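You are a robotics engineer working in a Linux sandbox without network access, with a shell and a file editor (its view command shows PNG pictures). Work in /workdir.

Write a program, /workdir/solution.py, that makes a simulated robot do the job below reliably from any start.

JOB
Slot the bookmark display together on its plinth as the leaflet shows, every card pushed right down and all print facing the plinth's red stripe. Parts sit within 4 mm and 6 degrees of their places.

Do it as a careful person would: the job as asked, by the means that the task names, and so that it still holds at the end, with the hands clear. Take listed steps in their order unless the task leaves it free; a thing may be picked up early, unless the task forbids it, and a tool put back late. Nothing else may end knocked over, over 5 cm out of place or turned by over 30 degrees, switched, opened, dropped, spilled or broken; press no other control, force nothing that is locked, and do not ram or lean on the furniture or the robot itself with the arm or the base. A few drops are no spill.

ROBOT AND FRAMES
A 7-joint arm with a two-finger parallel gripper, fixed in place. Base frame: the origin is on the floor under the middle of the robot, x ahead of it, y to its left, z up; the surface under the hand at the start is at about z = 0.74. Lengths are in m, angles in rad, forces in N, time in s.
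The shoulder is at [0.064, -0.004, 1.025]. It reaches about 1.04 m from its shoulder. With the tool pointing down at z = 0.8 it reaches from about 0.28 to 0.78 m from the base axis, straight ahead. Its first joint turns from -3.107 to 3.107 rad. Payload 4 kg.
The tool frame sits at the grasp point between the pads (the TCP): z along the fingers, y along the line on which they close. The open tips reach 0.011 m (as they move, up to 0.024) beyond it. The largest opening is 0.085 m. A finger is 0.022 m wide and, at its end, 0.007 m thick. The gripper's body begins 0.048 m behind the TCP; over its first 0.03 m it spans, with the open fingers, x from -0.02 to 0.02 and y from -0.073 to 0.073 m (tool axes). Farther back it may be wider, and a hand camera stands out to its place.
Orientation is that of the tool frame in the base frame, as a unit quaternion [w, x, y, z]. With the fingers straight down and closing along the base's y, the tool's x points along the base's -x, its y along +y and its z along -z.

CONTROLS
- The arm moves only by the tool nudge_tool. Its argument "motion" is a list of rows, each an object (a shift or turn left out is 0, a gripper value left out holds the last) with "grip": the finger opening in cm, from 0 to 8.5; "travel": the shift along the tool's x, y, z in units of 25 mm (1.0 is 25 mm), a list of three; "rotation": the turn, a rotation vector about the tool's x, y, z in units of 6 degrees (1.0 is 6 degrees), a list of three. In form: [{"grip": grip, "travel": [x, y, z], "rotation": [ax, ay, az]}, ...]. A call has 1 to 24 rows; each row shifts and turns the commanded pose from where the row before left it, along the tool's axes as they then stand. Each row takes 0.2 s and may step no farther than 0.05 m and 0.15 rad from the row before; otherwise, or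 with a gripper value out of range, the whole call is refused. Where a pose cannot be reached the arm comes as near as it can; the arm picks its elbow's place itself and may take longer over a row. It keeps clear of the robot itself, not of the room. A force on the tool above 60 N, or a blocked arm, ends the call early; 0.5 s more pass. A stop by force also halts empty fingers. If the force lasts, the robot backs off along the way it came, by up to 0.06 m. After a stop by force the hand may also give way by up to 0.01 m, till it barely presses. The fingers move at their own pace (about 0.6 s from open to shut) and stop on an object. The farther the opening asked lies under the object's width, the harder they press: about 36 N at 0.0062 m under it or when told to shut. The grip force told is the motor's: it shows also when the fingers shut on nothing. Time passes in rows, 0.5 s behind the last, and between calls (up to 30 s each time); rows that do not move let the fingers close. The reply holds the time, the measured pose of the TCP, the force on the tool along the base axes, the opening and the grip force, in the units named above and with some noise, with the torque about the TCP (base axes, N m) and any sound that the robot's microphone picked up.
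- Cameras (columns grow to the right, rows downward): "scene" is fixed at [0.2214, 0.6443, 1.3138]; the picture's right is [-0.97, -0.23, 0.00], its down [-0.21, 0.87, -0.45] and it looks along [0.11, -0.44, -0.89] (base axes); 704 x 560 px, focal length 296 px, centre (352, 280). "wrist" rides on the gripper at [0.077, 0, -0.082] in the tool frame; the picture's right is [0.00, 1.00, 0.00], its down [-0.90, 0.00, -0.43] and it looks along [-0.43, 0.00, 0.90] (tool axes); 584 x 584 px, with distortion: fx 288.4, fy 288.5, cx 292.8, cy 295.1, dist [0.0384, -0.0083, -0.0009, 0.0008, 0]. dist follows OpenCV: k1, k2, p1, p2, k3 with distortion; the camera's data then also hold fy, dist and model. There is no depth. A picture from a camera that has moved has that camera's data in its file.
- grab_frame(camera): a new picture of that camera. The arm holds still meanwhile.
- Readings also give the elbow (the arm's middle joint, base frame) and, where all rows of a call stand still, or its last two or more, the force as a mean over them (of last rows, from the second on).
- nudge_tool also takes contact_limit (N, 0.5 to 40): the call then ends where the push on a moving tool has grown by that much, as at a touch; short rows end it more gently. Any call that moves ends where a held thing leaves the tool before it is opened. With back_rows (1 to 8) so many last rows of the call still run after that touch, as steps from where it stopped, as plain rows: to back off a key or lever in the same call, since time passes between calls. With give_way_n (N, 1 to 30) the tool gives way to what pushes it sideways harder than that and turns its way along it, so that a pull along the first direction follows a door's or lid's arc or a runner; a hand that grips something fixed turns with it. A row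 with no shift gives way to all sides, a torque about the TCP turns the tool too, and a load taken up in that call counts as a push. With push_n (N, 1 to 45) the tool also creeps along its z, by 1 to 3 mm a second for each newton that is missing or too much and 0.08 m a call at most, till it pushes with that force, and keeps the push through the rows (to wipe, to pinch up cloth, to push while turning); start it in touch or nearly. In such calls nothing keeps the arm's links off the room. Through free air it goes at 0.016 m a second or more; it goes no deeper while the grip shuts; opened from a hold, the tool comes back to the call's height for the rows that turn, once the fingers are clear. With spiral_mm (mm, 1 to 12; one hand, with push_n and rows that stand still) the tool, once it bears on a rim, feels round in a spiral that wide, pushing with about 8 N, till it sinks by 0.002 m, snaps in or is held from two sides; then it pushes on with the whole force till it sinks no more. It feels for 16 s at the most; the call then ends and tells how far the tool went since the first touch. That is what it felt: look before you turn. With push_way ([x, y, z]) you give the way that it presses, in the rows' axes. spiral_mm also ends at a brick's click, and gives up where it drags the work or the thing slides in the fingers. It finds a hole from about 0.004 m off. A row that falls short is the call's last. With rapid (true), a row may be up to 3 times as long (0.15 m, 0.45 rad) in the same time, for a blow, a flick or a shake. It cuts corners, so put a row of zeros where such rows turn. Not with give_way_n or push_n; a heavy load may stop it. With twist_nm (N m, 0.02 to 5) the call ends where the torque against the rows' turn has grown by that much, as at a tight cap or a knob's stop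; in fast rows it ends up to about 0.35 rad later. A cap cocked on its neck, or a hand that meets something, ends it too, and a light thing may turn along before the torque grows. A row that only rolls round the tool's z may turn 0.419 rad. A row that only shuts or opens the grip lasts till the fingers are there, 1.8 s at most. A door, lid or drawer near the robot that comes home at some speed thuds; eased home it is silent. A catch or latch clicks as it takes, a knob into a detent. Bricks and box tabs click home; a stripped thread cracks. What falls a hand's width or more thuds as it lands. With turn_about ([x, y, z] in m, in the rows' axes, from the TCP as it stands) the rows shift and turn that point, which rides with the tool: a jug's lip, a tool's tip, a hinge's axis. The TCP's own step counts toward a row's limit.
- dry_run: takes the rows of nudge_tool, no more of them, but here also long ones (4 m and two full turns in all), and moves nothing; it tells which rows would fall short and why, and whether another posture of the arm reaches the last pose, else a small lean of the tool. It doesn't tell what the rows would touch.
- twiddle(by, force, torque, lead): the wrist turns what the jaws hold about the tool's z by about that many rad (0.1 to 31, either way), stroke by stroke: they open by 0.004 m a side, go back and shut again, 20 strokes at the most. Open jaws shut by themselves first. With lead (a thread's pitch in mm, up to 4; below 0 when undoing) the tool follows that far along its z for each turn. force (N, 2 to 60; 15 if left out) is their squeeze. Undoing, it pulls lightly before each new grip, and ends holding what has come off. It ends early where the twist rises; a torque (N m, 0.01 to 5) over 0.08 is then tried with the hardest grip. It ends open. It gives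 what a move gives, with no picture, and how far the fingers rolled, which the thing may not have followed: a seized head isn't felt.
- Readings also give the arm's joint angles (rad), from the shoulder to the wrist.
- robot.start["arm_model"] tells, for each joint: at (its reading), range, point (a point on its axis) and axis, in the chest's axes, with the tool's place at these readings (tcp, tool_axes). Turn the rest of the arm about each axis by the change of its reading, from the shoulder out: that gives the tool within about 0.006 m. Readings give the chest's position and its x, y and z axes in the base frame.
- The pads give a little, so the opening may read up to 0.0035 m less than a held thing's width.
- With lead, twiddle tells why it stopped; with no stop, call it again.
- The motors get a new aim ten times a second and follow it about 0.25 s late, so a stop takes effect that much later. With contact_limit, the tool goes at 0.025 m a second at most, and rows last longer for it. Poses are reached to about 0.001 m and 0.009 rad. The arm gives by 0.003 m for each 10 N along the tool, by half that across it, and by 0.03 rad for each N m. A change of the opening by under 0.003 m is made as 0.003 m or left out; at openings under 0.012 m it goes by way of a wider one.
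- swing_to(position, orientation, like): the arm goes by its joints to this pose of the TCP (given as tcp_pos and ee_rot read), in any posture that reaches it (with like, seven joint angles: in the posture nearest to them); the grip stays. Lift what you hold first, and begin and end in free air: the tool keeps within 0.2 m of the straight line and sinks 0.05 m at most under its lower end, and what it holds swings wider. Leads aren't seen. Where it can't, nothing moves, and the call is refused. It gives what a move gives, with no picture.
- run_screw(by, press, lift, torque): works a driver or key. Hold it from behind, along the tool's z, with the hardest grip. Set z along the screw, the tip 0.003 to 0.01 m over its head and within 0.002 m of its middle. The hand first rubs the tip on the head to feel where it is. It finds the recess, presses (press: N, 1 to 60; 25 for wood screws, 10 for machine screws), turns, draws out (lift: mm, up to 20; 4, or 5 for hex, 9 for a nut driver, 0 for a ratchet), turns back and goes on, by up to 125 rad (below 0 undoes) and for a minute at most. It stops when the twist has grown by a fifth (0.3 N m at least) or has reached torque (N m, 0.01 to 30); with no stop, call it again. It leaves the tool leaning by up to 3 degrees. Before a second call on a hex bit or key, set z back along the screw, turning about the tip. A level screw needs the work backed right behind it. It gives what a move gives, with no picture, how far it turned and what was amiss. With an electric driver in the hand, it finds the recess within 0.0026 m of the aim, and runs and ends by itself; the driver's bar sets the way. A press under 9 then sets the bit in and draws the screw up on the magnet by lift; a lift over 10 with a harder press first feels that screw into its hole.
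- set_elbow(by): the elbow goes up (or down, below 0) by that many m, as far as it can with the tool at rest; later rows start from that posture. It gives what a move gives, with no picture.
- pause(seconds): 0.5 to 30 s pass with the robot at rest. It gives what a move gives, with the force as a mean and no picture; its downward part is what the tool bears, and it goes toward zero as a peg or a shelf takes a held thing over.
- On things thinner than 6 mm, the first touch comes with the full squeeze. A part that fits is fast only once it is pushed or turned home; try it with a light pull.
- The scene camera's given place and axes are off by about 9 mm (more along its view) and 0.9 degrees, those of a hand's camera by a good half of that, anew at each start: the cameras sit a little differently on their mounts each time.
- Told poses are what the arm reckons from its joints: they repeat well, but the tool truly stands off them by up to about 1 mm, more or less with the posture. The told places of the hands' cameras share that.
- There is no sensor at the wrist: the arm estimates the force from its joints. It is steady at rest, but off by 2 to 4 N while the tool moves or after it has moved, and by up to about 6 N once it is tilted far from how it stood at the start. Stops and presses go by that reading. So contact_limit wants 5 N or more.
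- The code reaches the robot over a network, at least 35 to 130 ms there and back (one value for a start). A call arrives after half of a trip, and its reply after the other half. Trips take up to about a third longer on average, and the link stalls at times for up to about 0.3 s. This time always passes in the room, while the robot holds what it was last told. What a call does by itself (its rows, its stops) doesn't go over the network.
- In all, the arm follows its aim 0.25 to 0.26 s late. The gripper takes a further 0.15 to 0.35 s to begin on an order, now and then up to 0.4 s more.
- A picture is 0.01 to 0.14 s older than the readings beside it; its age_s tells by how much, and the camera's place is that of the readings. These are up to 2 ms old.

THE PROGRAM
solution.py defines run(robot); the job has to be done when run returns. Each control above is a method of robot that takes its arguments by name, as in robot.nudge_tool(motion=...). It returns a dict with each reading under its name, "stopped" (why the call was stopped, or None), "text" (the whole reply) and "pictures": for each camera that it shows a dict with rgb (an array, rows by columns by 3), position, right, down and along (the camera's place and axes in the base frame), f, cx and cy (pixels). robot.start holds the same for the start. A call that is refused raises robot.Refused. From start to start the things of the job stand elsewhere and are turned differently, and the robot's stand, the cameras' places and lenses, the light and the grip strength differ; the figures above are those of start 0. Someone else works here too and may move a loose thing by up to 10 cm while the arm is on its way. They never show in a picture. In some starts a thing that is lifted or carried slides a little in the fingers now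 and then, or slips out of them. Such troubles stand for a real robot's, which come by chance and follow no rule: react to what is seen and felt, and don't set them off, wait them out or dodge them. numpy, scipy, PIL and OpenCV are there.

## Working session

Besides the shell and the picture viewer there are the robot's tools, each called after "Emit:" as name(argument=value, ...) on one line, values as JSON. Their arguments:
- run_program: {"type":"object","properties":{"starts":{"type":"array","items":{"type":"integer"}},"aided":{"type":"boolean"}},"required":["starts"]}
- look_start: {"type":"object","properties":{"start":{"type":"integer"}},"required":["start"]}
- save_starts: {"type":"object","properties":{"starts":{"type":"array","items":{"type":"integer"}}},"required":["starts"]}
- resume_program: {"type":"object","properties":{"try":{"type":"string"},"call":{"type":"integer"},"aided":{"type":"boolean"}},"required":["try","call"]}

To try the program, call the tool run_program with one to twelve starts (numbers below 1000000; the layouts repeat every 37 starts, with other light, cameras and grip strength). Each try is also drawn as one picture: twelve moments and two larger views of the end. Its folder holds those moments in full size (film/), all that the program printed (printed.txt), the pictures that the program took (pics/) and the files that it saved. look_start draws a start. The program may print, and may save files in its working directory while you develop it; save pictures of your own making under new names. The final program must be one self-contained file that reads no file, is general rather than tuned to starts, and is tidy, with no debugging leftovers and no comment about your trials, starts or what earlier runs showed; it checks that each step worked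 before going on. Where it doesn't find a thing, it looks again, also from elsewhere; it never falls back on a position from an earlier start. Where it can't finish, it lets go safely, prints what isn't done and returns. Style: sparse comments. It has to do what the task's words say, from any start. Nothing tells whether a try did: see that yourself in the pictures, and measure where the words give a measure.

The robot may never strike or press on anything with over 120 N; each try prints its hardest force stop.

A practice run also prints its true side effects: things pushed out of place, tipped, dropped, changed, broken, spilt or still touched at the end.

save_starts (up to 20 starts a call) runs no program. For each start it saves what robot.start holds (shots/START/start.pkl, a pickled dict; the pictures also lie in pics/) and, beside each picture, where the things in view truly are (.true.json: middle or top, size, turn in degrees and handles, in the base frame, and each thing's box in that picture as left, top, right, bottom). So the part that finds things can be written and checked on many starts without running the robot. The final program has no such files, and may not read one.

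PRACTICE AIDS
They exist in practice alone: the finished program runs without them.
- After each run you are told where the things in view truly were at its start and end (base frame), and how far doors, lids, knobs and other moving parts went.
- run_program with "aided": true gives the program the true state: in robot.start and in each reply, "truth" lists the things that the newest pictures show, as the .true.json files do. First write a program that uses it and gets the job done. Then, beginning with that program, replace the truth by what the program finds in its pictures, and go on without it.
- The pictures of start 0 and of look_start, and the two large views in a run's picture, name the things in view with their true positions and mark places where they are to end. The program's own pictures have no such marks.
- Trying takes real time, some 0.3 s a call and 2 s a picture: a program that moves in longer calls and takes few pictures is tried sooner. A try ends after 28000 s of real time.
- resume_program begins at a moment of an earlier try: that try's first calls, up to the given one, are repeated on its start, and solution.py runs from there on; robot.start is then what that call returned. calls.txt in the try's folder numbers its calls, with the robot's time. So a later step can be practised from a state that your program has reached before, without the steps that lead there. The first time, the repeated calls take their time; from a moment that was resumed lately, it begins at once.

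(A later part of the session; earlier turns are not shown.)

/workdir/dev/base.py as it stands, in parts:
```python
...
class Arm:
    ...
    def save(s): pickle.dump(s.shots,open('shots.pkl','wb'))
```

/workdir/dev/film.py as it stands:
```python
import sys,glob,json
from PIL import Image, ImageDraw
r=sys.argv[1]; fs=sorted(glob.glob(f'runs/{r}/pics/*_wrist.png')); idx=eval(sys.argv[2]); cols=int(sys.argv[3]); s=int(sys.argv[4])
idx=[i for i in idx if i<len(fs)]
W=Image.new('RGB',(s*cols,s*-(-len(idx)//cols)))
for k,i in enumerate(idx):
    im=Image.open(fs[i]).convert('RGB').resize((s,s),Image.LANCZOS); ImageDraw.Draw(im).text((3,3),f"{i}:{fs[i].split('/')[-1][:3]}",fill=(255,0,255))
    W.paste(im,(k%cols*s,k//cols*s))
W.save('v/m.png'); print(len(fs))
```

```bash
cd /workdir && cat src/e_job.py
```

```text
PLINTH = [("plinth", np.eye(4)), ("block", pose((0, 0, -0.006), (np.pi / 2, 0, 0)))]
LEAFLET = [("leaflet", pose((0, 0, 0.003), (-28 * DEG, 0, 0)))]
HIGH = 1.04
LOOSE_CAMERA = (0.05, 0.05, 0.01, 0.02, 0.02, 0.5)
IN_GROOVE = (0.05, 0.05, 0.5 * MM, 0.005, 1e-4, 0.5)


class Unfinished(Exception):
    pass


class Dropped(Exception):
    pass


class Base:
    """Something that stands on the table, and the cards that stand in it, each with its pose in the base's frame."""

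    def __init__(self, fixed, z):
        self.fixed, self.z = fixed, z
        self.cards, self.pose = {}, None

    @property
    def parts(self):
        return self.fixed + [(card.kind, local) for card, local in self.cards.items()]

    def stand_at(self, T):
        self.pose = level(T, self.z)
        for card, local in self.cards.items():
            card.pose = self.pose @ local


class Holder(Base):
    def __init__(self, *cards):
        self.grooves = [across * MM for _, across in cards]
        super().__init__([("groove", flat_pose(0, across, 0, np.pi / 2)) for across in self.grooves], GROOVE_FLOOR)
        for (card, _), across in zip(cards, self.grooves):
            card.move_to(self, pose((0, across, -card.corners[:, 2].min())))

    def free_grooves(self):
        return [across for across in self.grooves if all(abs(local[1, 3] - across) > 0.01 for local in self.cards.values())]


class Card:
    """`base` is what it stands in, if anything, and `grip` the point by which it is held for slotting in."""

    def __init__(self, name, plinth, x, y, z, yaw, entry, grip):
        self.name, self.kind = name, name.split()[0]
        self.seat = Seat(plinth, flat_pose(x * MM, y * MM, z * MM, yaw * DEG), entry * MM)
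        self.grip = np.insert(grip, 1, 0) * MM
        self.corners = SLABS[self.kind].corners
        self.parts = [(self.kind, np.eye(4))]
        self.printed = self.kind in PRINTED
        self.base = self.pose = None
        self.tried, self.slides = [], []

    @property
    def middle(self):
        return apply(self.pose, SLABS[self.kind].middle)

    def is_at(self, T):
        return np.abs(apply(T - self.pose, self.corners)).max() < 4 * MM

    def move_to(self, base, local=None):
        if self.base:
            del self.base.cards[self]
        self.base = base
        if base:
            base.cards[self] = local
            self.pose = None if base.pose is None else base.pose @ local


class Pinch:
    """A card between the fingers, whose place there is only reckoned."""

    match = 0.0

    def __init__(self, card):
        self.card = card

    def update(self, view):
        pass


def level(T, z):
    return flat_pose(T[0, 3], T[1, 3], z, yaw_of(T))


def top_of(solids):
    return max(apply(T, SLABS[kind].corners)[:, 2].max() for kind, T in solids if kind in SLABS)


def best_of(fits):
    return max(fits, key=lambda fit: fit.share * min(fit.count / 100, 1))


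class Job:
    def __init__(self, robot):
        self.robot, self.arm = robot, Arm(robot)
        self.plinth = plinth = Base(PLINTH, PLINTH_TOP)
        self.leaflet, self.edge = Base(LEAFLET, TABLE_Z), None
        self.cards = first, second, yellow, orange, red, divider, header = (
            Card("side card 1", plinth, SIDE_X, 0, 0, 90, 11, (8, 71)),
            Card("side card 2", plinth, -SIDE_X, 0, 0, 90, 11, (8, 71)),
            Card("yellow tier", plinth, 0, ROW_Y[0], 0, 0, 60, (0, 56)),
            Card("orange tier", plinth, 0, ROW_Y[1], 0, 0, 80, (0, 78)),
            Card("red tier", plinth, 0, ROW_Y[2], 0, 0, 101, (0, 108)),
            Card("divider", plinth, 0, 0, 0, 90, 116, (9, 114)),
            Card("header", plinth, 0, ROW_Y[3], 56, 0, 56, (0, 115)))
        self.holders = (Holder((first, -55), (second, 55), (divider, 0)),
                        Holder((yellow, -72), (orange, -24), (red, 24), (header, 72)))

    def around(self, card=None, but=None):
        """The plinth, the holders and the cards in them, less a card or a base."""
        bases = [base for base in (self.plinth, *self.holders) if base.pose is not None and base is not but]
        return [part for base in bases for part in put(base.pose, base.fixed)] + [
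            (other.kind, other.pose) for base in bases for other in base.cards if other is not card]

    def room(self, card):
        return self.around(card) + (put(self.leaflet.pose, LEAFLET) if self.leaflet.pose is not None else [])

    def overview(self, azimuth):
        self.arm.go(self.arm.from_polar(min(azimuth, 100 * DEG), 0.28, 1.05, 0, 0, 35 * DEG, 0), HIGH)
        return self.arm.look()

    def crossview(self, side):
        """A view from over the plinth, to its left or right."""
        azimuth, radius = self.arm.polar(self.plinth.pose)[:2]
        self.arm.go(self.arm.from_polar(azimuth, radius - 0.05, 1.05, side * 85 * DEG, 0, 30 * DEG, 0), HIGH)
        return self.arm.look()

    def wide_views(self):
        azimuth = self.arm.azimuth(self.plinth.pose[:3, 3])
        return [self.crossview(-1), self.overview(azimuth - 25 * DEG), self.overview(azimuth + 25 * DEG), self.crossview(1)]

    def spot_plinth(self, view):
        eye, along = view.camera[:3, 3], view.camera[:3, 2]
        centre = eye + along * (TABLE_Z - eye[2]) / along[2]
        fit = best_of(Fit([view], self.plinth.parts, guess, (0.012, 0.012, 0, 0, 0, 0.08), LOOSE_CAMERA)
                      for guess in search([view], self.plinth.parts, PLINTH_TOP, centre, 0.5))
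        return fit.pose if fit.good(0.8) else None

    def scene(self):
        return View(self.robot.grab_frame(camera="scene")["pictures"]["scene"])

    def survey(self):
        """Finds the plinth, sets the hand camera right by it, and finds the holders."""
        arm = self.arm
        for turn in np.array([0, 0, -35, 35, -70, 70]) * DEG:
            seen = self.spot_plinth(self.scene())
            azimuth = arm.azimuth(seen[:3, 3]) if seen is not None else arm.azimuth(self.robot.start["tcp_pos"]) + turn
            views = [self.overview(azimuth)]
            seen = self.spot_plinth(views[0])
            if seen is None:
                continue
            azimuth = arm.azimuth(seen[:3, 3])
            for heading, back, height in ((100, 0.04, 0.18), (0, 0.03, 0.2), (-100, 0.04, 0.18)):
                over = pointing_down((*seen[:2, 3], PLINTH_TOP + height), azimuth + heading * DEG)
                arm.go(over @ pose((-back, 0, 0)), 0.97)
                views.append(arm.look())
            for span in (0.02, 0.006):
                fits = [Fit([view], PLINTH, seen, (span, span, span, 0, 0, 0), LOOSE_CAMERA) for view in views]
                mount, seen, misfit = calibrate(views, [fit.pose for fit in fits])
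                for view in views:
                    view.mount = mount
            if misfit < 0.8 and all(fit.good() for fit in fits):
                arm.mount = mount
                self.plinth.stand_at(seen)
                wide = self.wide_views()
                self.edge = table_edge([wide[0], wide[-1]], azimuth)
                return self.take_stock(views[:1] + wide)
        raise Unfinished("the plinth was not found")

    def follow(self, base, views, in_front=(), share=0.5):
        """Measures anew where a base stands. False if it is not about there."""
        others = [*in_front, *self.around(but=base)]
        fit = fit_standing(views, base.parts, base.pose, 0.008, others)
        if not fit.good(0.5):
            share = max(share, 0.65)
            fit = best_of(fit_standing(views, base.parts, base.pose @ pose((x, y, 0)), 0.012, others)
                          for x, y in product((-0.033, -0.011, 0.011, 0.033), repeat=2))
        if fit.good(share):
            base.stand_at(fit.pose)
        return fit.good(share)

    def take_stock(self, views):
        """Finds everything that stands on the table, near its last place or else anywhere."""
        for base in (self.plinth, *self.holders, self.leaflet):
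            if base.pose is not None and self.follow(base, views, share=0.6):
                continue
            if any(kind in HUES for kind, _ in base.parts):
                fit = best_of(fit_standing(views, base.parts, guess, 0.012, self.around(but=base))
                              for guess in search(views, base.parts, base.z, self.plinth.pose[:3, 3], 0.45))
                if fit.good(0.55):
                    base.stand_at(fit.pose)

    def grasp_for(self, card):
        """The tool's pose on the card: the camera over its tall end, or else the way round that rolls the wrist less."""
        return min((pointing_down(card.grip, heading) for heading in ((0, np.pi) if card.printed else (0,))),
                   key=lambda G: max(abs(self.arm.polar(T @ G)[3]) for T in (card.pose, card.seat.pose)))

    def close_look(self, card):
        """A view of the card's face, from its printed or its more open side."""
        G = self.grasp_for(card)
        middle = card.corners.mean(0)
        top = apply(card.pose, card.corners)[:, 2].max()
        points, solids = apply(card.pose, EDGES[card.kind].points[::4]), self.around(card)

        def stand(side):
            T = card.pose @ pointing_down((middle[0], side * 0.09, 0), yaw_of(G)) @ pose((-0.025, 0, 0))
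            return pointing_down((*T[:2, 3], max(top + 0.06, 0.94)), yaw_of(T))

        def hidden(T):
            eye = apply(T, (0.077, 0, -0.082))
            return np.any([SLABS[kind].blocks(apply(inv(S), points), apply(inv(S), eye))
                           for kind, S in solids if kind in SLABS], 0).mean() - 0.3 * self.arm.slack(T)

        self.arm.go(min(map(stand, (-1,) if card.printed else (-1, 1)), key=hidden), max(top_of(solids), top) + 0.085)
        return self.arm.look()

    def locate(self, card):
        """Measures where the card stands in its groove. False if it is not there."""
        for again in (False, True):
            if again or card.pose is None:
                self.take_stock(self.wide_views())
            if card.pose is None:
                continue
            view, others = self.close_look(card), self.around(card)
            fit = best_of(Fit([view], card.parts, card.pose @ pose((along, 0, 0)), (0.012, 0.012, 0, 0.03, 0, 0.1), IN_GROOVE, others)
                          for along in (0, -0.015, 0.015))
            if fit.good(0.5):
                card.pose = level(fit.pose, card.pose[2, 3])
                return True
        if card.pose is None:
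            raise Unfinished(f"the holder of the {card.name} was not found")
        return False

    def grab(self, card):
        """Shuts the fingers on the card where it stands."""
        arm = self.arm
        leans = sorted(np.ndindex(17, 31), key=lambda lean: np.hypot(4 * (lean[0] - 8), lean[1] - 15))
        for across, along in leans:
            grasp = card.pose @ self.grasp_for(card) @ pose(turn=((across - 8) * DEG, (along - 15) * DEG, 0))
            if arm.slack(shifted(grasp, (0, 0, 0.03))) > 5 * MM:
                break
        above = arm.within_reach(shifted(grasp, 0.065 * card.pose[:3, 2]))
        arm.move(arm.raised(above, 0.94), above)
        if not fit_standing([arm.look()], card.parts, card.pose, 0, self.around(card)).good(0.25):
            return None
        if arm.move(grasp, contact_limit=8):
            arm.grip(0)
            if 0.002 < arm.reading["opening"] < 0.007:
                return Hold(arm.look(), card.kind, inv(arm.tool) @ card.pose)
            arm.grip(OPEN)
        arm.move(above)
        return None

    def still_held(self):
        if self.arm.reading["opening"] < 0.002:
            raise Dropped

    def watch(self, hold):
        self.still_held()
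        view = self.arm.look()
        hold.update(view)
        if hold.match < 0.8:
            self.arm.grip(0)
            self.still_held()
        return view

    def release(self):
        self.arm.grip(OPEN)
        self.arm.move(self.arm.tool @ BACK_OFF)

    def lift(self, hold):
        """Lifts the card from its groove. If it has slid far, sets it back for a new grip."""
        start = self.arm.aim
        self.arm.move(shifted(start, (0, 0, 0.03)), step=0.015)
        self.watch(hold)
        if hold.slide[2] < 0.014:
            return True
        self.arm.move(start, contact_limit=6)
        self.release()
        return False

    def over(self, seat, hold, height, aside=0.0):
        """The tool's pose that has the card at that height over the seat."""
        T = seat.above(height) @ pose((0, aside, 0)) @ inv(hold.card)
        return self.arm.within_reach(T, hold.card[:3, 3])

    def sight(self, card, hold, base):
        """Measures the card in the hand and the base under it. False if the base is not there."""
        view = self.watch(hold)
        return self.follow(base, [view], [(card.kind, view.tool @ hold.card)])

    def carry(self, card, hold):
        """Takes the card over its seat on the plinth. False if the plinth can't be found."""
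        seat = card.seat
        clear = top_of(self.around(card)) + 0.025 - card.corners[:, 2].min()
        for _ in range(4):
            high = self.over(seat, hold, max(clear - seat.pose[2, 3], seat.entry + 0.03), 0.02)
            if not self.arm.travel(high, high[2, 3]):
                self.still_held()
                self.arm.swing(self.arm.raised(self.arm.aim, high[2, 3]))
                continue
            if self.sight(card, hold, self.plinth):
                return True
            seen = self.spot_plinth(self.scene())
            if seen is not None:
                self.plinth.stand_at(seen)
        return False

    def lined_up(self, hold, seat, aside):
        """The tool's pose that has the card over the seat, at the height that it has now."""
        T = self.over(seat, hold, seat.entry, aside)
        return shifted(T, (0, 0, self.arm.tool[2, 3] - T[2, 3]))

    def press(self, hold, seat, aside):
        """Pushes the card down; where it catches, feels round for the slots. False if it is seen to stay out.

        A card that can't be made out in the fingers has to be judged from the side, once it is let go."""
        arm = self.arm
        for feel in (False, True, False):
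            if feel:
                arm.move(shifted(self.lined_up(hold, seat, aside), (0, 0, 2 * MM)), contact_limit=seat.force)
                arm.feel_down(seat.force, 2.5)
            else:
                arm.move(self.over(seat, hold, -0.009, aside), contact_limit=seat.force, step=0.006)
            self.watch(hold)
            if seat.gap(arm.tool @ hold.card) < seat.play:
                return True
        return hold.match < 0.52

    def wiggle(self, hold, seat, aside):
        """Lowers the card; where it lands on a rail, sways it ever wider till it finds the groove."""
        arm, groove = self.arm, seat.base.pose @ pose((0, seat.local[1, 3], 0))
        for sway in np.array([0, 4, 6.5, 8, 8.5]) * MM:
            if sway:
                landed = self.lined_up(hold, seat, aside)
                stops = (groove @ flat_pose(0, sway * np.sin(4 * phase), 0, 2 * DEG * np.sin(3 * phase)) @ inv(groove) @ landed
                         for phase in np.arange(1, 25) * np.pi / 12)
                arm.move(*stops, push_n=3, push_way=(-landed[2, :3]).tolist())
                arm.aim = arm.tool
            arm.move(self.over(seat, hold, -0.02, aside), contact_limit=seat.force, step=0.005)
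            self.still_held()
            gap = seat.gap(arm.tool @ hold.card)
            if gap < seat.play:
                return True
            seat.entry, seat.play = max(seat.entry, gap - 0.005), max(seat.play, gap - 0.013)
        return False

    def insert(self, card, hold, seat):
        """Slots the card in and lets go of it. False if it won't go in."""
        for again, aside in enumerate(np.array([0, 0, 0.8, -0.8, 1.6, -1.6]) * MM):
            self.arm.move(self.over(seat, hold, seat.entry + 0.01), contact_limit=12)
            if not self.sight(card, hold, seat.base) and seat is card.seat:
                self.carry(card, hold)
                continue
            if again:
                self.arm.aim = self.arm.tool
            self.arm.move(self.over(seat, hold, seat.entry + 0.005, aside), contact_limit=12)
            if (self.press if seat is card.seat else self.wiggle)(hold, seat, aside):
                self.release()
                card.move_to(seat.base, seat.local)
                return True
        return False

    def seated(self, card):
        """Whether the card is seen right down in its seat, with its print toward the stripe."""
        view = self.close_look(card)
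        self.follow(self.plinth, [view])
        others = self.around(card)
        fit = Fit([view], card.parts, card.seat.pose, (0, 0, 0.012, 0, 0.06, 0),
                  (1 * MM, 0.5 * MM, 0.02, 0.01, 0.1, 0.01), others)
        if not fit.good(0.5) or card.seat.gap(fit.pose) > 2.5 * MM:
            return False
        face = apply(fit.pose, SLABS[card.kind].face(4 * MM))
        face = face[view.sees(face, others)]
        return not card.printed or sample(likeness(view, card.kind), view.project(face)).mean() > 0.08

    def fetch(self, card):
        """Takes the card from its groove to its seat on the plinth, or else back to a groove."""
        if not self.locate(card):
            return card.move_to(None)
        hold = self.grab(card)
        if hold is None or not self.lift(hold):
            return
        card.move_to(None)
        if not (self.carry(card, hold) and self.insert(card, hold, card.seat)):
            self.stand(card, hold)

    def planner(self, card, brush=1.2 * MM):
        holders = [holder for holder in self.holders if holder.pose is not None]
        return Planner(self.arm, card, self.room(card), holders, self.edge, brush)

    def stand(self, card, hold):
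        """Stands the held card in a groove, or failing that sets it down where it is."""
        arm, height = self.arm, top_of(self.around(card)) + 0.19
        seats = islice(self.planner(card).good_seats(hold.card), 3)
        seat = next((seat for seat, _ in seats if arm.go(self.over(seat, hold, 0.06), height)), None)
        if seat and self.insert(card, hold, seat):
            if seat.local[2, 2] < 0.99:
                card.move_to(None)
            return
        self.still_held()
        card.pose = self.set_down() @ hold.card

    def set_down(self):
        """Lowers what is held till it touches and lets go. Gives the tool's pose at the touch."""
        arm = self.arm
        arm.move(shifted(arm.aim, (0, 0, TABLE_Z - arm.aim[2, 3])), contact_limit=6)
        touch = arm.tool
        self.release()
        return touch

    def look_round(self, point):
        """Slanting views of a point from three sides."""
        arm, views = self.arm, []
        point = np.r_[point[:2] * min(1, 0.7 / np.linalg.norm(point[:2])), point[2]]
        for heading in (100, 0, -100):
            T = pointing_down(point, arm.azimuth(point) + heading * DEG, -20 * DEG) @ pose((-0.015, 0, 0))
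            arm.go(T @ pose((0, 0, (HIGH - T[2, 3]) / T[2, 2])), HIGH)
            views.append(arm.look())
        return views

    def seek(self, card):
        """Finds a loose card, and notes it if it stands in a groove or in its seat."""
        centre = card.middle
        views = self.look_round(centre)
        wide = self.wide_views()
        self.take_stock(views + wide)
        room, planner = self.room(card), self.planner(card)
        standing = [holder.pose @ groove @ pose((along, 0, 0)) @ rest for holder, groove in planner.grooves
                    for rest, _ in planner.rests for along in np.arange(-12, 13) * 6 * MM]
        for scatter, share in ((0.1, 0.72), (0.02, 0.65), (0.2, 0.65), (0.02, 0.55)):
            guesses = [card.pose, card.seat.pose, *standing]
            fit = max((Fit(views + wide, card.parts, T, (4 * MM,) * 3 + (0.03,) * 3, (0.01,) * 3 + (0.1,) * 3, room)
                       for T in hunt(views + wide, card.kind, room, centre, scatter, guesses)),
                      key=lambda fit: (fit.share - 0.45) * fit.count)
            card.pose = fit.pose
            if fit.good(share, 700) and np.linalg.norm((card.middle - centre)[:2]) < 0.08:
                break
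            centre = card.middle
            views = self.look_round(centre)
        else:
            raise Unfinished(f"the {card.name} fell and was not found")
        for base in (self.plinth, *self.holders):
            if base.pose is not None and np.linalg.norm(base.pose[:3, 3] - card.middle) < 0.15:
                self.follow(base, views + wide, [(card.kind, card.pose)])
        if card.is_at(card.seat.pose):
            card.move_to(self.plinth, card.seat.local)
        for holder, groove in planner.grooves:
            local = shifted(groove, ((inv(holder.pose) @ card.pose)[0, 3], 0, -card.corners[:, 2].min()))
            if card.is_at(holder.pose @ local) and planner.can_fetch(holder.pose @ local):
                card.move_to(holder, local)

    def drag(self, card, stops):
        """Moves the fingertips on while they press on the card. False if it isn't seen to follow."""
        before = self.arm.tool
        self.arm.move(*stops, step=0.004, push_n=10)
        expected = shifted(card.pose, apply(self.arm.tool - before, (0, 0, fingertip(0))))
        fit = Fit([self.arm.look()], card.parts, expected, (0.004, 0.012, 0.004, 0.15, 0.04, 0.1),
                  (0.004,) * 3 + (0.05,) * 3, self.room(card))
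        card.pose = fit.pose
        return fit.good(0.5, 20)

    def slide(self, card, way):
        """Slides a card that lies flat part way over the table's edge."""
        arm = self.arm
        card.slides.append((card.pose, apply(way[0], (0, 0, fingertip(0)))))
        arm.grip(0)
        if arm.go(shifted(way[0], (0, 0, 0.02)), top_of(self.around(card)) + 0.1):
            arm.move(way[0], contact_limit=6, step=0.004)
            for first in range(1, len(way), 3):
                if not self.drag(card, way[first:first + 3]):
                    break
            arm.aim = arm.tool
            arm.move(shifted(arm.aim, (0, 0, 0.03)))
        arm.grip(OPEN)

    def rescue(self, card):
        """Picks up a loose card and stands it in a groove."""
        arm = self.arm
        grasp = self.planner(card).best_grasp()
        if grasp is None and (way := self.planner(card).best_slide()):
            return self.slide(card, way)
        grasp = grasp or self.planner(card, 6 * MM).best_grasp()
        if grasp is None:
            raise Unfinished(f"the {card.name} lies where the fingers can't get round it")
        planned = card.pose
        card.tried.append(planned @ grasp.approach)
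        arm.grip(grasp.opening)
        if not arm.go(planned @ grasp.approach @ BACK_OFF, top_of(self.around(card)) + 0.15):
            return
        fit = Fit([arm.look()], card.parts, planned, (0,) * 6, (0.5 * MM,) * 3 + (0.005,) * 3, self.room(card))
        if fit.good(0.5):
            card.pose = fit.pose
        T = card.pose @ grasp.approach
        arm.move(T @ pose((0, 0, -0.03)), contact_limit=8) and arm.move(T, contact_limit=8, step=0.003)
        if np.linalg.norm(arm.tool[:3, 3] - T[:3, 3]) > 4 * MM:
            arm.move(T @ BACK_OFF)
            return
        arm.grip(0)
        tipping, out = (card.pose @ inv(planned) @ stop for stop in grasp.lift)
        arm.move(*tipping)
        arm.grip(0)
        self.still_held()
        if arm.reading["opening"] > 0.007 or not arm.move(out, contact_limit=12):
            self.still_held()
            arm.move(*tipping[::-1], T)
            arm.grip(grasp.opening)
            arm.move(T @ BACK_OFF)
            return
        self.stand(card, Pinch(grasp.held))

    def place(self, card):
        for _ in range(12):
            try:
                if card.base is None:
                    self.seek(card)
                if card.base is None:
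                    self.rescue(card)
                if card.base in self.holders:
                    self.fetch(card)
                if card.base is self.plinth:
                    if self.seated(card):
                        return
                    card.move_to(None)
            except Dropped:
                if card.base is None:
                    card.pose = shifted(card.pose, (self.arm.emptied_at - card.middle) * (1, 1, 0))
                card.move_to(None)
                self.release()
        raise Unfinished(f"the {card.name} could not be slotted in")

    def stand_clear(self):
        if 0.002 < self.arm.reading["opening"] < 0.007:
            self.set_down()
        self.arm.move(self.arm.raised(self.arm.aim, HIGH), contact_limit=12)


def run(robot):
    job = Job(robot)
    to_do = list(job.cards)
    try:
        job.arm.grip(OPEN)
        job.survey()
        while to_do:
            job.place(to_do[0])
            del to_do[0]
    except (Unfinished, robot.Refused) as why:
        print(f"Not done: {why}. Still to slot in: {', '.join(card.name for card in to_do)}.")
        job.stand_clear()
```

```bash
cd /workdir && python3 dev/film.py 104_start99 "range(18,48)" 6 260; sed -n 60,110p runs/104_start99/calls.txt | cut -c1-260
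```

```text
122
60 137.7 s nudge_tool
61 137.8 s grab_frame
62 143.4 s nudge_tool
63 143.5 s grab_frame
64 148.9 s nudge_tool
65 150.1 s nudge_tool
66 151.2 s nudge_tool
67 152.3 s nudge_tool
68 154.7 s swing_to
69 154.8 s grab_frame
70 159.1 s swing_to
71 159.2 s grab_frame
72 163.5 s swing_to
73 163.5 s grab_frame
74 166.8 s swing_to
75 166.8 s grab_frame
76 173.2 s swing_to
77 173.3 s grab_frame
78 176.3 s swing_to
79 176.3 s grab_frame
80 182.6 s swing_to
81 182.7 s grab_frame
82 207.0 s nudge_tool
83 217.2 s swing_to
84 219.5 s nudge_tool
85 219.6 s grab_frame
86 221.4 s nudge_tool
87 224.1 s nudge_tool
88 225.3 s nudge_tool
89 228.7 s nudge_tool
90 229.4 s nudge_tool
91 234.0 s nudge_tool
92 235.7 s nudge_tool
93 240.9 s swing_to
94 242.3 s nudge_tool
95 243.8 s nudge_tool
96 243.9 s grab_frame
97 244.6 s nudge_tool
98 245.5 s nudge_tool
99 247.7 s nudge_tool
100 249.2 s nudge_tool
101 250.1 s nudge_tool
102 251.4 s nudge_tool
103 255.4 s swing_to
104 255.5 s grab_frame
105 259.8 s swing_to
106 259.9 s grab_frame
107 264.6 s swing_to
108 264.6 s grab_frame
109 267.8 s swing_to
110 267.9 s grab_frame
```

View /workdir/v/m.png

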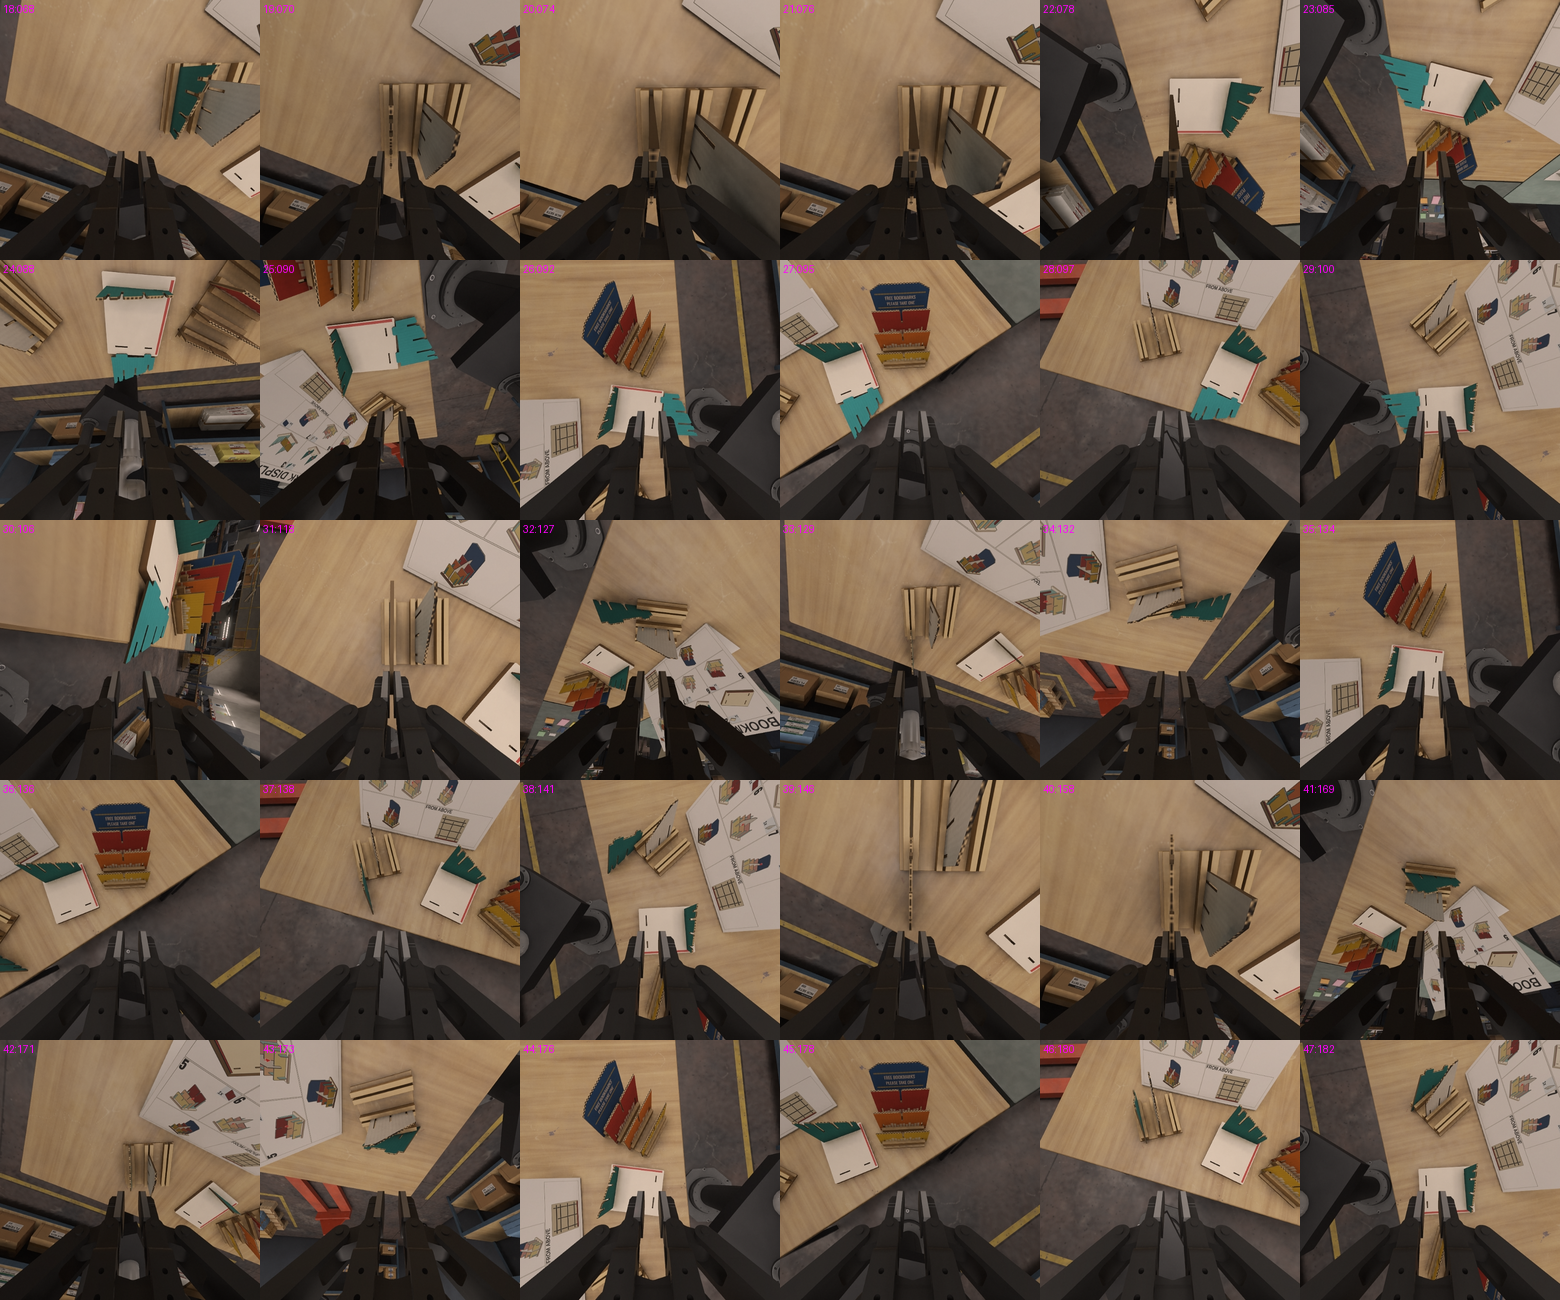

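View /workdir/runs/104_start99/film.png

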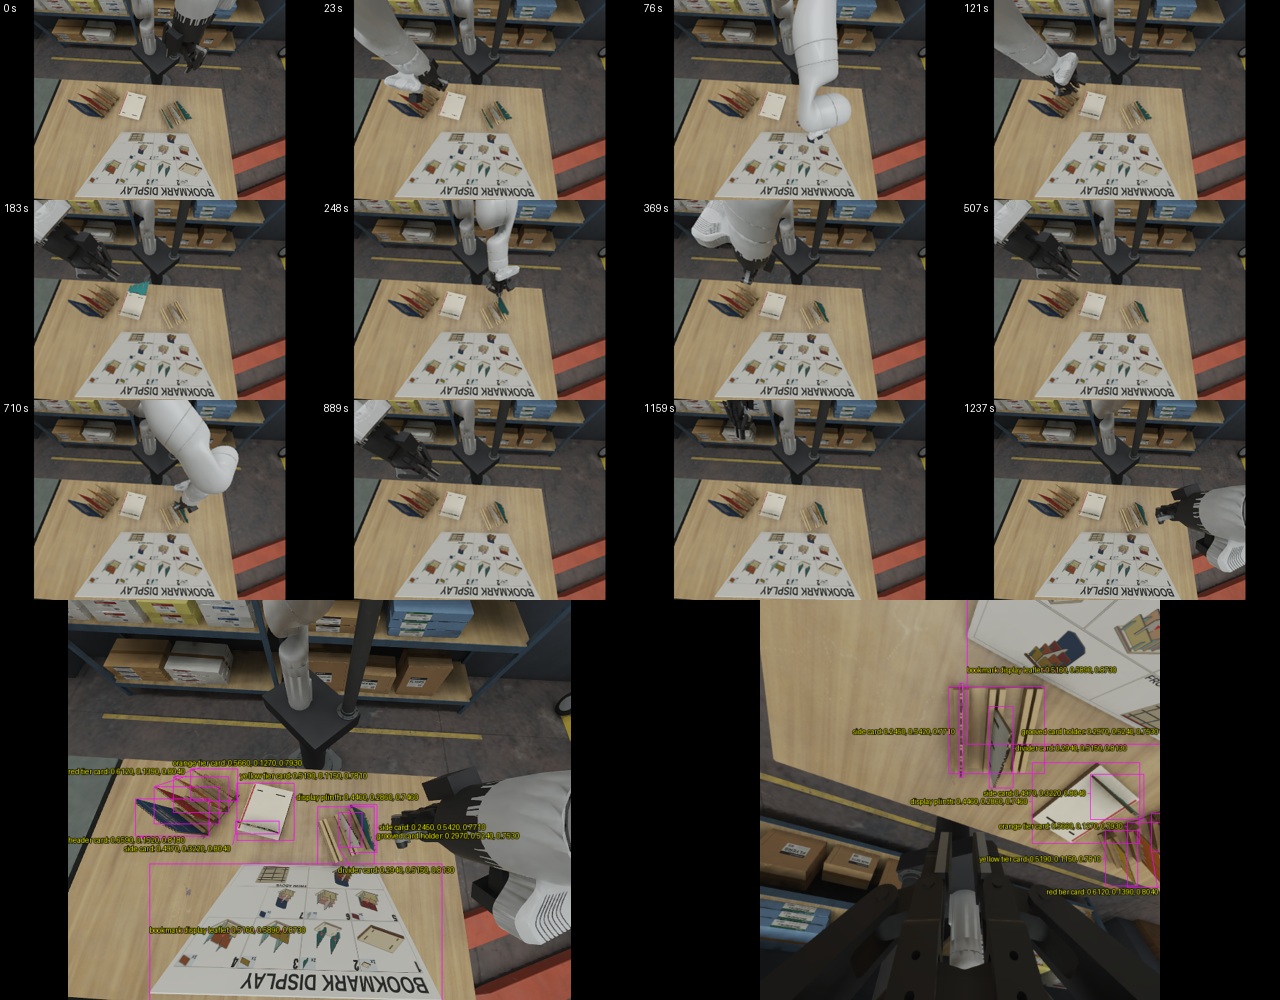

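```bash
cd /workdir && python3 - <<'E'
import glob
from PIL import Image, ImageDraw
fs=sorted(glob.glob('runs/104_start99/pics/*_wrist.png'))
idx=[]
for k in range(10):
    b=32+9*k
    idx+= [b,b+2,b+7,b+8]
idx=[i for i in idx if i<len(fs)]
s=200;cols=8
W=Image.new('RGB',(s*cols,s*-(-len(idx)//cols)))
for k,i in enumerate(idx):
    im=Image.open(fs[i]).convert('RGB')
    if k%4<2: im=im.crop((150,60,450,360))
    im=im.resize((s,s),Image.LANCZOS); ImageDraw.Draw(im).text((3,3),f"{i}",fill=(255,0,255))
    W.paste(im,(k%cols*s,k//cols*s))
W.save('v/m.png')
E
cat src/d_plan.py
```

```text
OPEN = 0.014
BACK_OFF = pose((0, 0, -0.06))


class Seat:
    """A card's place in a base. It starts to slot in at `entry` over that, and counts as in within `play`.

    With a cant, it goes in corner first."""

    def __init__(self, base, local, entry, play=3.5 * MM, force=15, cant=0.0):
        self.base, self.local, self.entry, self.play, self.force, self.cant = base, local, entry, play, force, cant

    @property
    def pose(self):
        return self.base.pose @ self.local

    def above(self, height):
        return self.base.pose @ pose((0, 0, height), (0, self.cant * np.clip(height / self.entry, 0, 1), 0)) @ self.local

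    def gap(self, T):
        """How high the higher end of a card at this pose is over the seat."""
        ends = [(x, 0, 0) for x in (-SIDE_X * MM, SIDE_X * MM)]
        return (apply(T, ends) - apply(self.pose, ends))[:, 2].max()


def rests_of(slab):
    """The poses in which a card stands firmly on one of its edges along the x axis, and how far each is from upright."""
    for a, b in zip(slab.hull, np.roll(slab.hull, -1, 0)):
        angle = np.arctan2(b[2] - a[2], b[0] - a[0])
        T = pose(turn=(0, angle, 0)) @ pose(-(a + b) / 2)
        if abs(apply(T, slab.weight)[0]) < np.linalg.norm(b - a) / 2 - 8 * MM:
            yield T, abs(angle)


def line(a, b, step):
    """Poses from a to b."""
    shift, turn = b[:3, 3] - a[:3, 3], turn_of(inv(a) @ b)
    shares = np.linspace(0, 1, int((np.linalg.norm(shift) + 0.12 * np.linalg.norm(turn)) / step) + 2)[:, None]
    return pose(shares * shift) @ a @ pose(turn=shares * turn)


class Grasp:
    """`approach` is the open hand's pose in the card's frame and `held` the card's in the shut hand's.

    A pitched hand gets one finger under the edge of a lying card, which then tips up between the pads."""

    def __init__(self, approach, held, opening, cost):
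        self.approach, self.held, self.opening, self.cost = approach, held, opening, cost
        self.lift = None


class Planner:
    """Finds a way to take a loose card by its faces and stand it in a free groove, touching nothing else.

    `brush` is how deep the card itself may brush things on its way out."""

    def __init__(self, arm, card, room, holders, edge, brush):
        self.arm, self.card, self.room, self.edge = arm, card, room, edge
        self.grooves = [(holder, flat_pose(0, across, 0, facing)) for holder in holders
                        for across in holder.free_grooves() for facing in (0, np.pi)]
        self.slab = SLABS[card.kind]
        self.hull = Slab(self.slab.hull[:, ::2] / MM)
        self.rests = list(rests_of(self.slab))
        self.skin = np.vstack([EDGES[card.kind].points[::2], self.slab.face(7 * MM)])
        self.sunk = np.minimum(clearance(room, apply(card.pose, self.skin)), 0) - brush

    def margins(self, poses, opening, card=None):
        """How far the hand keeps off everything, the card at that pose included."""
        centres, radii = hand_spheres(opening)
        points = apply(poses, centres)
        solids = self.room + ([] if card is None else [(self.card.kind, card)])
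        _, inward, up = np.moveaxis(apply(inv(self.edge), points), -1, 0)
        table = np.clip(-inward - 2 * MM, up + MM, up + 0.025)
        return (np.minimum(clearance(solids, points), table) - radii).min(-1)

    def open_to_above(self, T, opening, card):
        """Whether the open hand can come down and in along its fingers to that pose."""
        arm, back = self.arm, T @ BACK_OFF
        top = shifted(back, (0, 0, 0.2))
        return (self.margins(line(T, back, 5 * MM), opening, card).min() > 0.5 * MM
                and self.margins(line(back, top, 0.01), opening, card).min() > 4 * MM
                and arm.can_reach(T) and arm.can_reach(back) and np.abs(arm.posture(top) - arm.posture(T)).max() < 2.2)

    def passes(self, tools, cards):
        """Whether the shut hand and the card can go through these poses without shoving anything."""
        return self.margins(tools, 4 * MM).min() > 0 and np.sum(clearance(self.room, apply(cards, self.skin)) < self.sunk) < 4

    def times_tried(self, poses):
        """How often the hand has gone for the card at about these poses."""
        return sum(np.linalg.norm((poses - T) * (1, 1, 1, 5), axis=(1, 2)) < 0.8 for T in self.card.tried)

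    def grasps(self):
        points, ways = self.hull.rim(10 * MM, 3 * MM)
        edges = pose(points, np.outer(-np.arctan2(ways[:, 2], ways[:, 0]), (0, 1, 0)))
        pad = np.array(list(product(np.arange(-10, 11, 2.5), [0], np.arange(-21, 0, 2.5)))) * MM
        shove, found = 5 * np.linalg.norm(self.card.pose[:2, 1]), []
        for slant, pitch, depth in product(range(-45, 46, 15), (0, 12, 24, 33, 42, 52), (8, 13, 20, 30)):
            if pitch and (abs(slant) > 30 or depth > 20):
                continue
            slant, pitch, depth = slant * DEG, pitch * DEG, depth * MM
            rise = (depth + 11 * MM * abs(np.tan(slant))) * np.tan(pitch)
            opening = round(max(rise + 4 * MM / np.cos(pitch) + 3 * MM + depth / 6, OPEN - MM), 3)
            for side, flip in product((1, -1) if pitch else (1,), (0, np.pi)):
                start = edges @ pose(turn=(0, slant, 0))
                area = (self.slab.depth_at(apply(start, pad + (0, 0, depth))[..., ::2]) > 0).mean(1)
                start, area = start[area > 0.25], area[area > 0.25]
                turned = pose(turn=(0, 0, flip))
                approach = start @ pose(turn=(side * pitch, 0, 0)) @ pose((0, side * rise / 2, depth - fingertip(opening))) @ turned
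                held = inv(start @ pose((0, 0, depth - fingertip(4 * MM))) @ turned)
                margin = self.margins(self.card.pose @ approach, opening)
                lever = apply(held, [self.slab.weight])[:, 0, 0] / 0.04
                cost = (pitch / (15 * DEG) + (shove if pitch else 0) + abs(slant) + lever ** 2 + 4 * (1 - area)
                        + 3 * np.maximum(1 - margin / (4 * MM), 0) + 2 * self.times_tried(self.card.pose @ approach))
                found += [Grasp(approach[i], held[i], opening, cost[i]) for i in np.flatnonzero(margin > 0.5 * MM)]
        return found

    def lift(self, grasp):
        """The tool's way out with the card: tipping it about its far edge, then clear of what is round it."""
        T, card = self.card.pose @ grasp.approach, self.card.pose
        far = pose(apply(inv(grasp.held), (0, 0, apply(grasp.held, self.slab.hull)[:, 2].max())))
        lying, gripped = card @ far, T @ grasp.held @ far
        cards = line(lying, shifted(gripped, (lying - gripped)[:3, 3]), 5 * MM) @ inv(far)
        arc = (cards @ inv(grasp.held) - T)[:, :3, 3]
        tipping = shifted(T, arc - np.linspace(arc[0], 0, len(arc)))
        if not self.passes(tipping, cards):
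            return None
        tipped, up = tipping[-1], np.array([0, 0, 1])
        for way in (up, unit(up - T[2, 1] * T[:3, 1]), -T[:3, 2]):
            out = shifted(tipped, 0.1 * way)
            path = np.concatenate([line(tipped, out, 5 * MM), line(out, shifted(out, (0, 0, 0.15)), 0.01)])
            if way[2] > 0.3 and self.arm.can_reach(out) and self.passes(path, path @ grasp.held):
                return tipping[1:], out

    def seats(self, held):
        """The ways to stand the card in a free groove, with costs: best upright, next with its top toward the robot."""
        for (holder, groove), (rest, askew) in product(self.grooves, self.rests):
            fingers = (groove @ rest)[:3, :3] @ held[2, :3]
            lean = np.arctan2(fingers[0], -fingers[2])
            if abs(lean) < 95 * DEG:
                seat = Seat(holder, groove @ rest, 0.026, play=0.01, force=6, cant=np.copysign(5 * DEG, lean))
                away = seat.pose[:2, 2] @ unit(seat.pose[:2, 3])
                yield seat, lean ** 2 + (7 + 2 * askew + 2 * away if askew else 0)

    def can_fetch(self, card):
        """Whether the hand has room for its usual grip on the card at that pose."""
        return self.margins(card @ pointing_down(self.card.grip, 0), OPEN) > -4.5 * MM

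    def can_stand(self, held, seat):
        T = seat.pose @ inv(held)
        over = seat.above(0.06) @ inv(held)
        return (self.margins(line(T, shifted(T, (0, 0, 0.2)), 0.01), OPEN).min() > 4 * MM
                and (seat.local[2, 2] < 0.99 or self.can_fetch(seat.pose))
                and self.open_to_above(T, OPEN, seat.pose) and self.arm.can_reach(over))

    def good_seats(self, held, limit=np.inf):
        options = sorted(self.seats(held), key=lambda option: option[1])
        return ((seat, cost) for seat, cost in options if cost < limit and self.can_stand(held, seat))

    def best_grasp(self):
        best, least = None, np.inf
        rated = [(grasp.cost + min((cost for _, cost in self.seats(grasp.held)), default=np.inf), grasp) for grasp in self.grasps()]
        for bound, grasp in sorted(rated, key=lambda pair: pair[0]):
            if bound > least - 0.5:
                break
            if not self.open_to_above(self.card.pose @ grasp.approach, grasp.opening, self.card.pose):
                continue
            grasp.lift = self.lift(grasp)
            if grasp.lift:
                for _, cost in islice(self.good_seats(grasp.held, least - grasp.cost), 1):
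                    best, least = grasp, grasp.cost + cost
        return best

    def best_slide(self):
        """The tool's way for sliding the card toward the table's edge, from as near its middle as may be.

        After a slide that left the card where it was, the next one is of another kind and from another spot."""
        card, slab = self.card, self.slab
        slope = np.linalg.norm(card.pose[:2, 1])
        if slope > 0.45:
            return None
        relief, beside = Relief(self), slab.rim(0.01)[0] + (SLOT * MM, 0, 0)
        slots = beside[(slab.distance(beside) > MM) & (slab.distance(beside + (3.5 * MM, 0, 0)) < 0)]
        face = slab.face(0.013)
        inner = face[self.hull.depth_at(face[:, ::2]) > 0.03]
        kinds = [(slots if slope > 0.025 else [], 12 * DEG, 0), (face, 0, 0), (inner, 0, 0.011)]
        in_vain = [tips for lying, tips in card.slides if card.is_at(lying)]
        first = len(in_vain) % 2
        for spots, hook, brush in kinds[first:] + kinds[:first]:
            for spot in sorted(spots, key=lambda spot: np.linalg.norm(spot - slab.weight)):
                fresh = all(np.linalg.norm(apply(card.pose, spot) - tips) > 0.022 for tips in in_vain)
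                if fresh and (way := Slide(self, relief, spot, hook, brush).way()):
                    return way


class Relief:
    """How high the things round a lying card stand over the table, up to 4 cm. What overhangs the card is left out."""

    CELL = 4 * MM

    def __init__(self, planner):
        self.origin = planner.edge @ pose((-0.7, -0.15, 0))
        grid = np.stack(np.meshgrid(np.arange(0, 1.4, self.CELL), np.arange(0, 0.7, self.CELL), 0), -1)[:, :, 0]
        floor, lying = apply(self.origin, grid), planner.card.pose
        heights = np.max([z * (clearance(planner.room, floor + (0, 0, z)) < 2.5 * MM) for z in np.arange(14) * 3 * MM], 0)
        card = (lying[:3, 3] - floor) @ lying[:3, 1] / lying[2, 1]
        under = planner.slab.distance(apply(inv(lying), floor + card[..., None] * (0, 0, 1))) < self.CELL
        heights[under] = np.clip(card - planner.slab.half, 0, heights)[under]
        self.maps = np.float32(np.dstack([cv2.dilate(heights, np.ones((size, size))) for size in (1, 3, 5, 9)]))

    def at(self, points):
        """The heights at the points, then the greatest ones within 4, 8 and 16 mm of them."""
        return sample(self.maps, apply(inv(self.origin), points)[:, :2] / self.CELL, cv2.INTER_NEAREST).T


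class Slide:
    """Finds a way to slide a lying card, under the shut fingertips, till it sticks out over the table's edge.

    Stops are cells of a grid: along the edge, and toward it. The card rides over what it lies on,
    but never uphill, which would shove that along. With a hook, the hand leans by that angle so that
    a corner of the fingertips sits in a slot, and the way ends once the card is down on the table.
    `brush` is how deep the card's rim may brush things in a tight gap."""

    CELL, STEP_UP = 0.01, 5 * MM

    def __init__(self, planner, relief, spot, hook, brush):
        self.planner, self.arm, self.relief, self.hook = planner, planner.arm, relief, hook
        lying, edge = planner.card.pose, planner.edge
        self.spot = np.r_[apply(lying, spot)[:2], TABLE_Z]
        levelled = pose(turn=np.cross(lying[:3, 1] * np.sign(lying[2, 1]), (0, 0, 1)))
        self.points = apply(levelled, (planner.skin - spot) @ lying[:3, :3].T)
        self.core = planner.hull.depth_at(planner.skin[:, ::2]) > brush - MM
        self.top = apply(lying, planner.skin)[:, 2].max() - TABLE_Z
        self.along, inward, _ = apply(inv(edge) @ lying, [spot, planner.slab.weight]).min(0) - (0, 0.014, 0)
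        self.rows = max(round(inward / self.CELL), 1)
        self.step = edge[:3, :2] * (self.CELL, -inward / self.rows)
        self.ground, self.rest = cache(self.ground), cache(self.rest)

    def ground(self, cell):
        return self.relief.at(self.spot + self.step @ cell + self.points)

    def rest(self, cell):
        """The height of the pressed card's underside at the spot, and its slope."""
        terms = np.insert(self.points[self.core, :2], 0, 1, axis=1)
        plane = linprog((1, 0, 0), -terms, -self.ground(cell)[0, self.core], bounds=(-0.45, 0.45)).x
        return plane[0], plane[1:]

    def propped(self, cell):
        return self.rest(cell)[0] > 0.1 * MM

    def tool(self, cell, stance, above=0.0):
        at = self.spot + self.step @ cell + (0, 0, self.rest(cell)[0] + 2 * self.planner.slab.half + above)
        T = pointing_down(at, stance[0]) @ pose(turn=(*stance[1:], 0))
        tip = -np.sign(T[2, :3].round(6)) * (0.011, 0.007, fingertip(0))
        return self.arm.within_reach(T @ inv(pose(tip)), tip)

    def way(self):
        """The tool's poses along the way, or None."""
        if self.hook and not self.propped((0, 0)):
            return None
        queue, seen = [], set()
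        headings = self.arm.azimuth(self.spot) + np.arange(-135, 136, 45) * DEG
        for stance in product(headings, {-self.hook, self.hook}, {-self.hook, self.hook}):
            descent = [self.tool((0, 0), stance, above) for above in np.arange(0.2, 0.005, -0.01)]
            if self.planner.margins(np.array(descent), 0).min() > MM:
                queue.append((0, 0, stance, [(0, 0)]))
        while queue:
            _, cost, stance, cells = heappop(queue)
            i, j = cells[-1]
            if j == self.rows and len(cells) > 7:
                count = sum(map(self.propped, cells)) + 2 if self.hook else len(cells)
                return [self.tool(cell, stance) for cell in cells[:count]]
            height, slope = self.rest((i, j))
            passable = np.minimum(height + self.points[:, :2] @ slope, self.top) + self.STEP_UP
            for cell in product((i - 1, i, i + 1), (j - 1, j, min(j + 1, self.rows))):
                hits, *near = self.ground(cell) > passable
                if hits[self.core].any() or (cell, stance) in seen or self.rest(cell)[0] > height + 0.4 * MM:
                    continue
                seen.add((cell, stance))
                T = self.tool(cell, stance, 0.01)
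                room = self.planner.margins(T, 0)
                if room > 0 and T[2, 2] < -0.87 and abs(self.along + cell[0] * self.CELL) < 0.5:
                    risk = 4 * hits.sum() + np.any(near, 1) @ (12, 6, 2) + 6 * max(1 - room / 0.01, 0)
                    total = cost + np.hypot(cell[0] - i, cell[1] - j) * (1 + risk)
                    heappush(queue, (total + 1.5 * (self.rows - cell[1]), total, stance, cells + [cell]))
```

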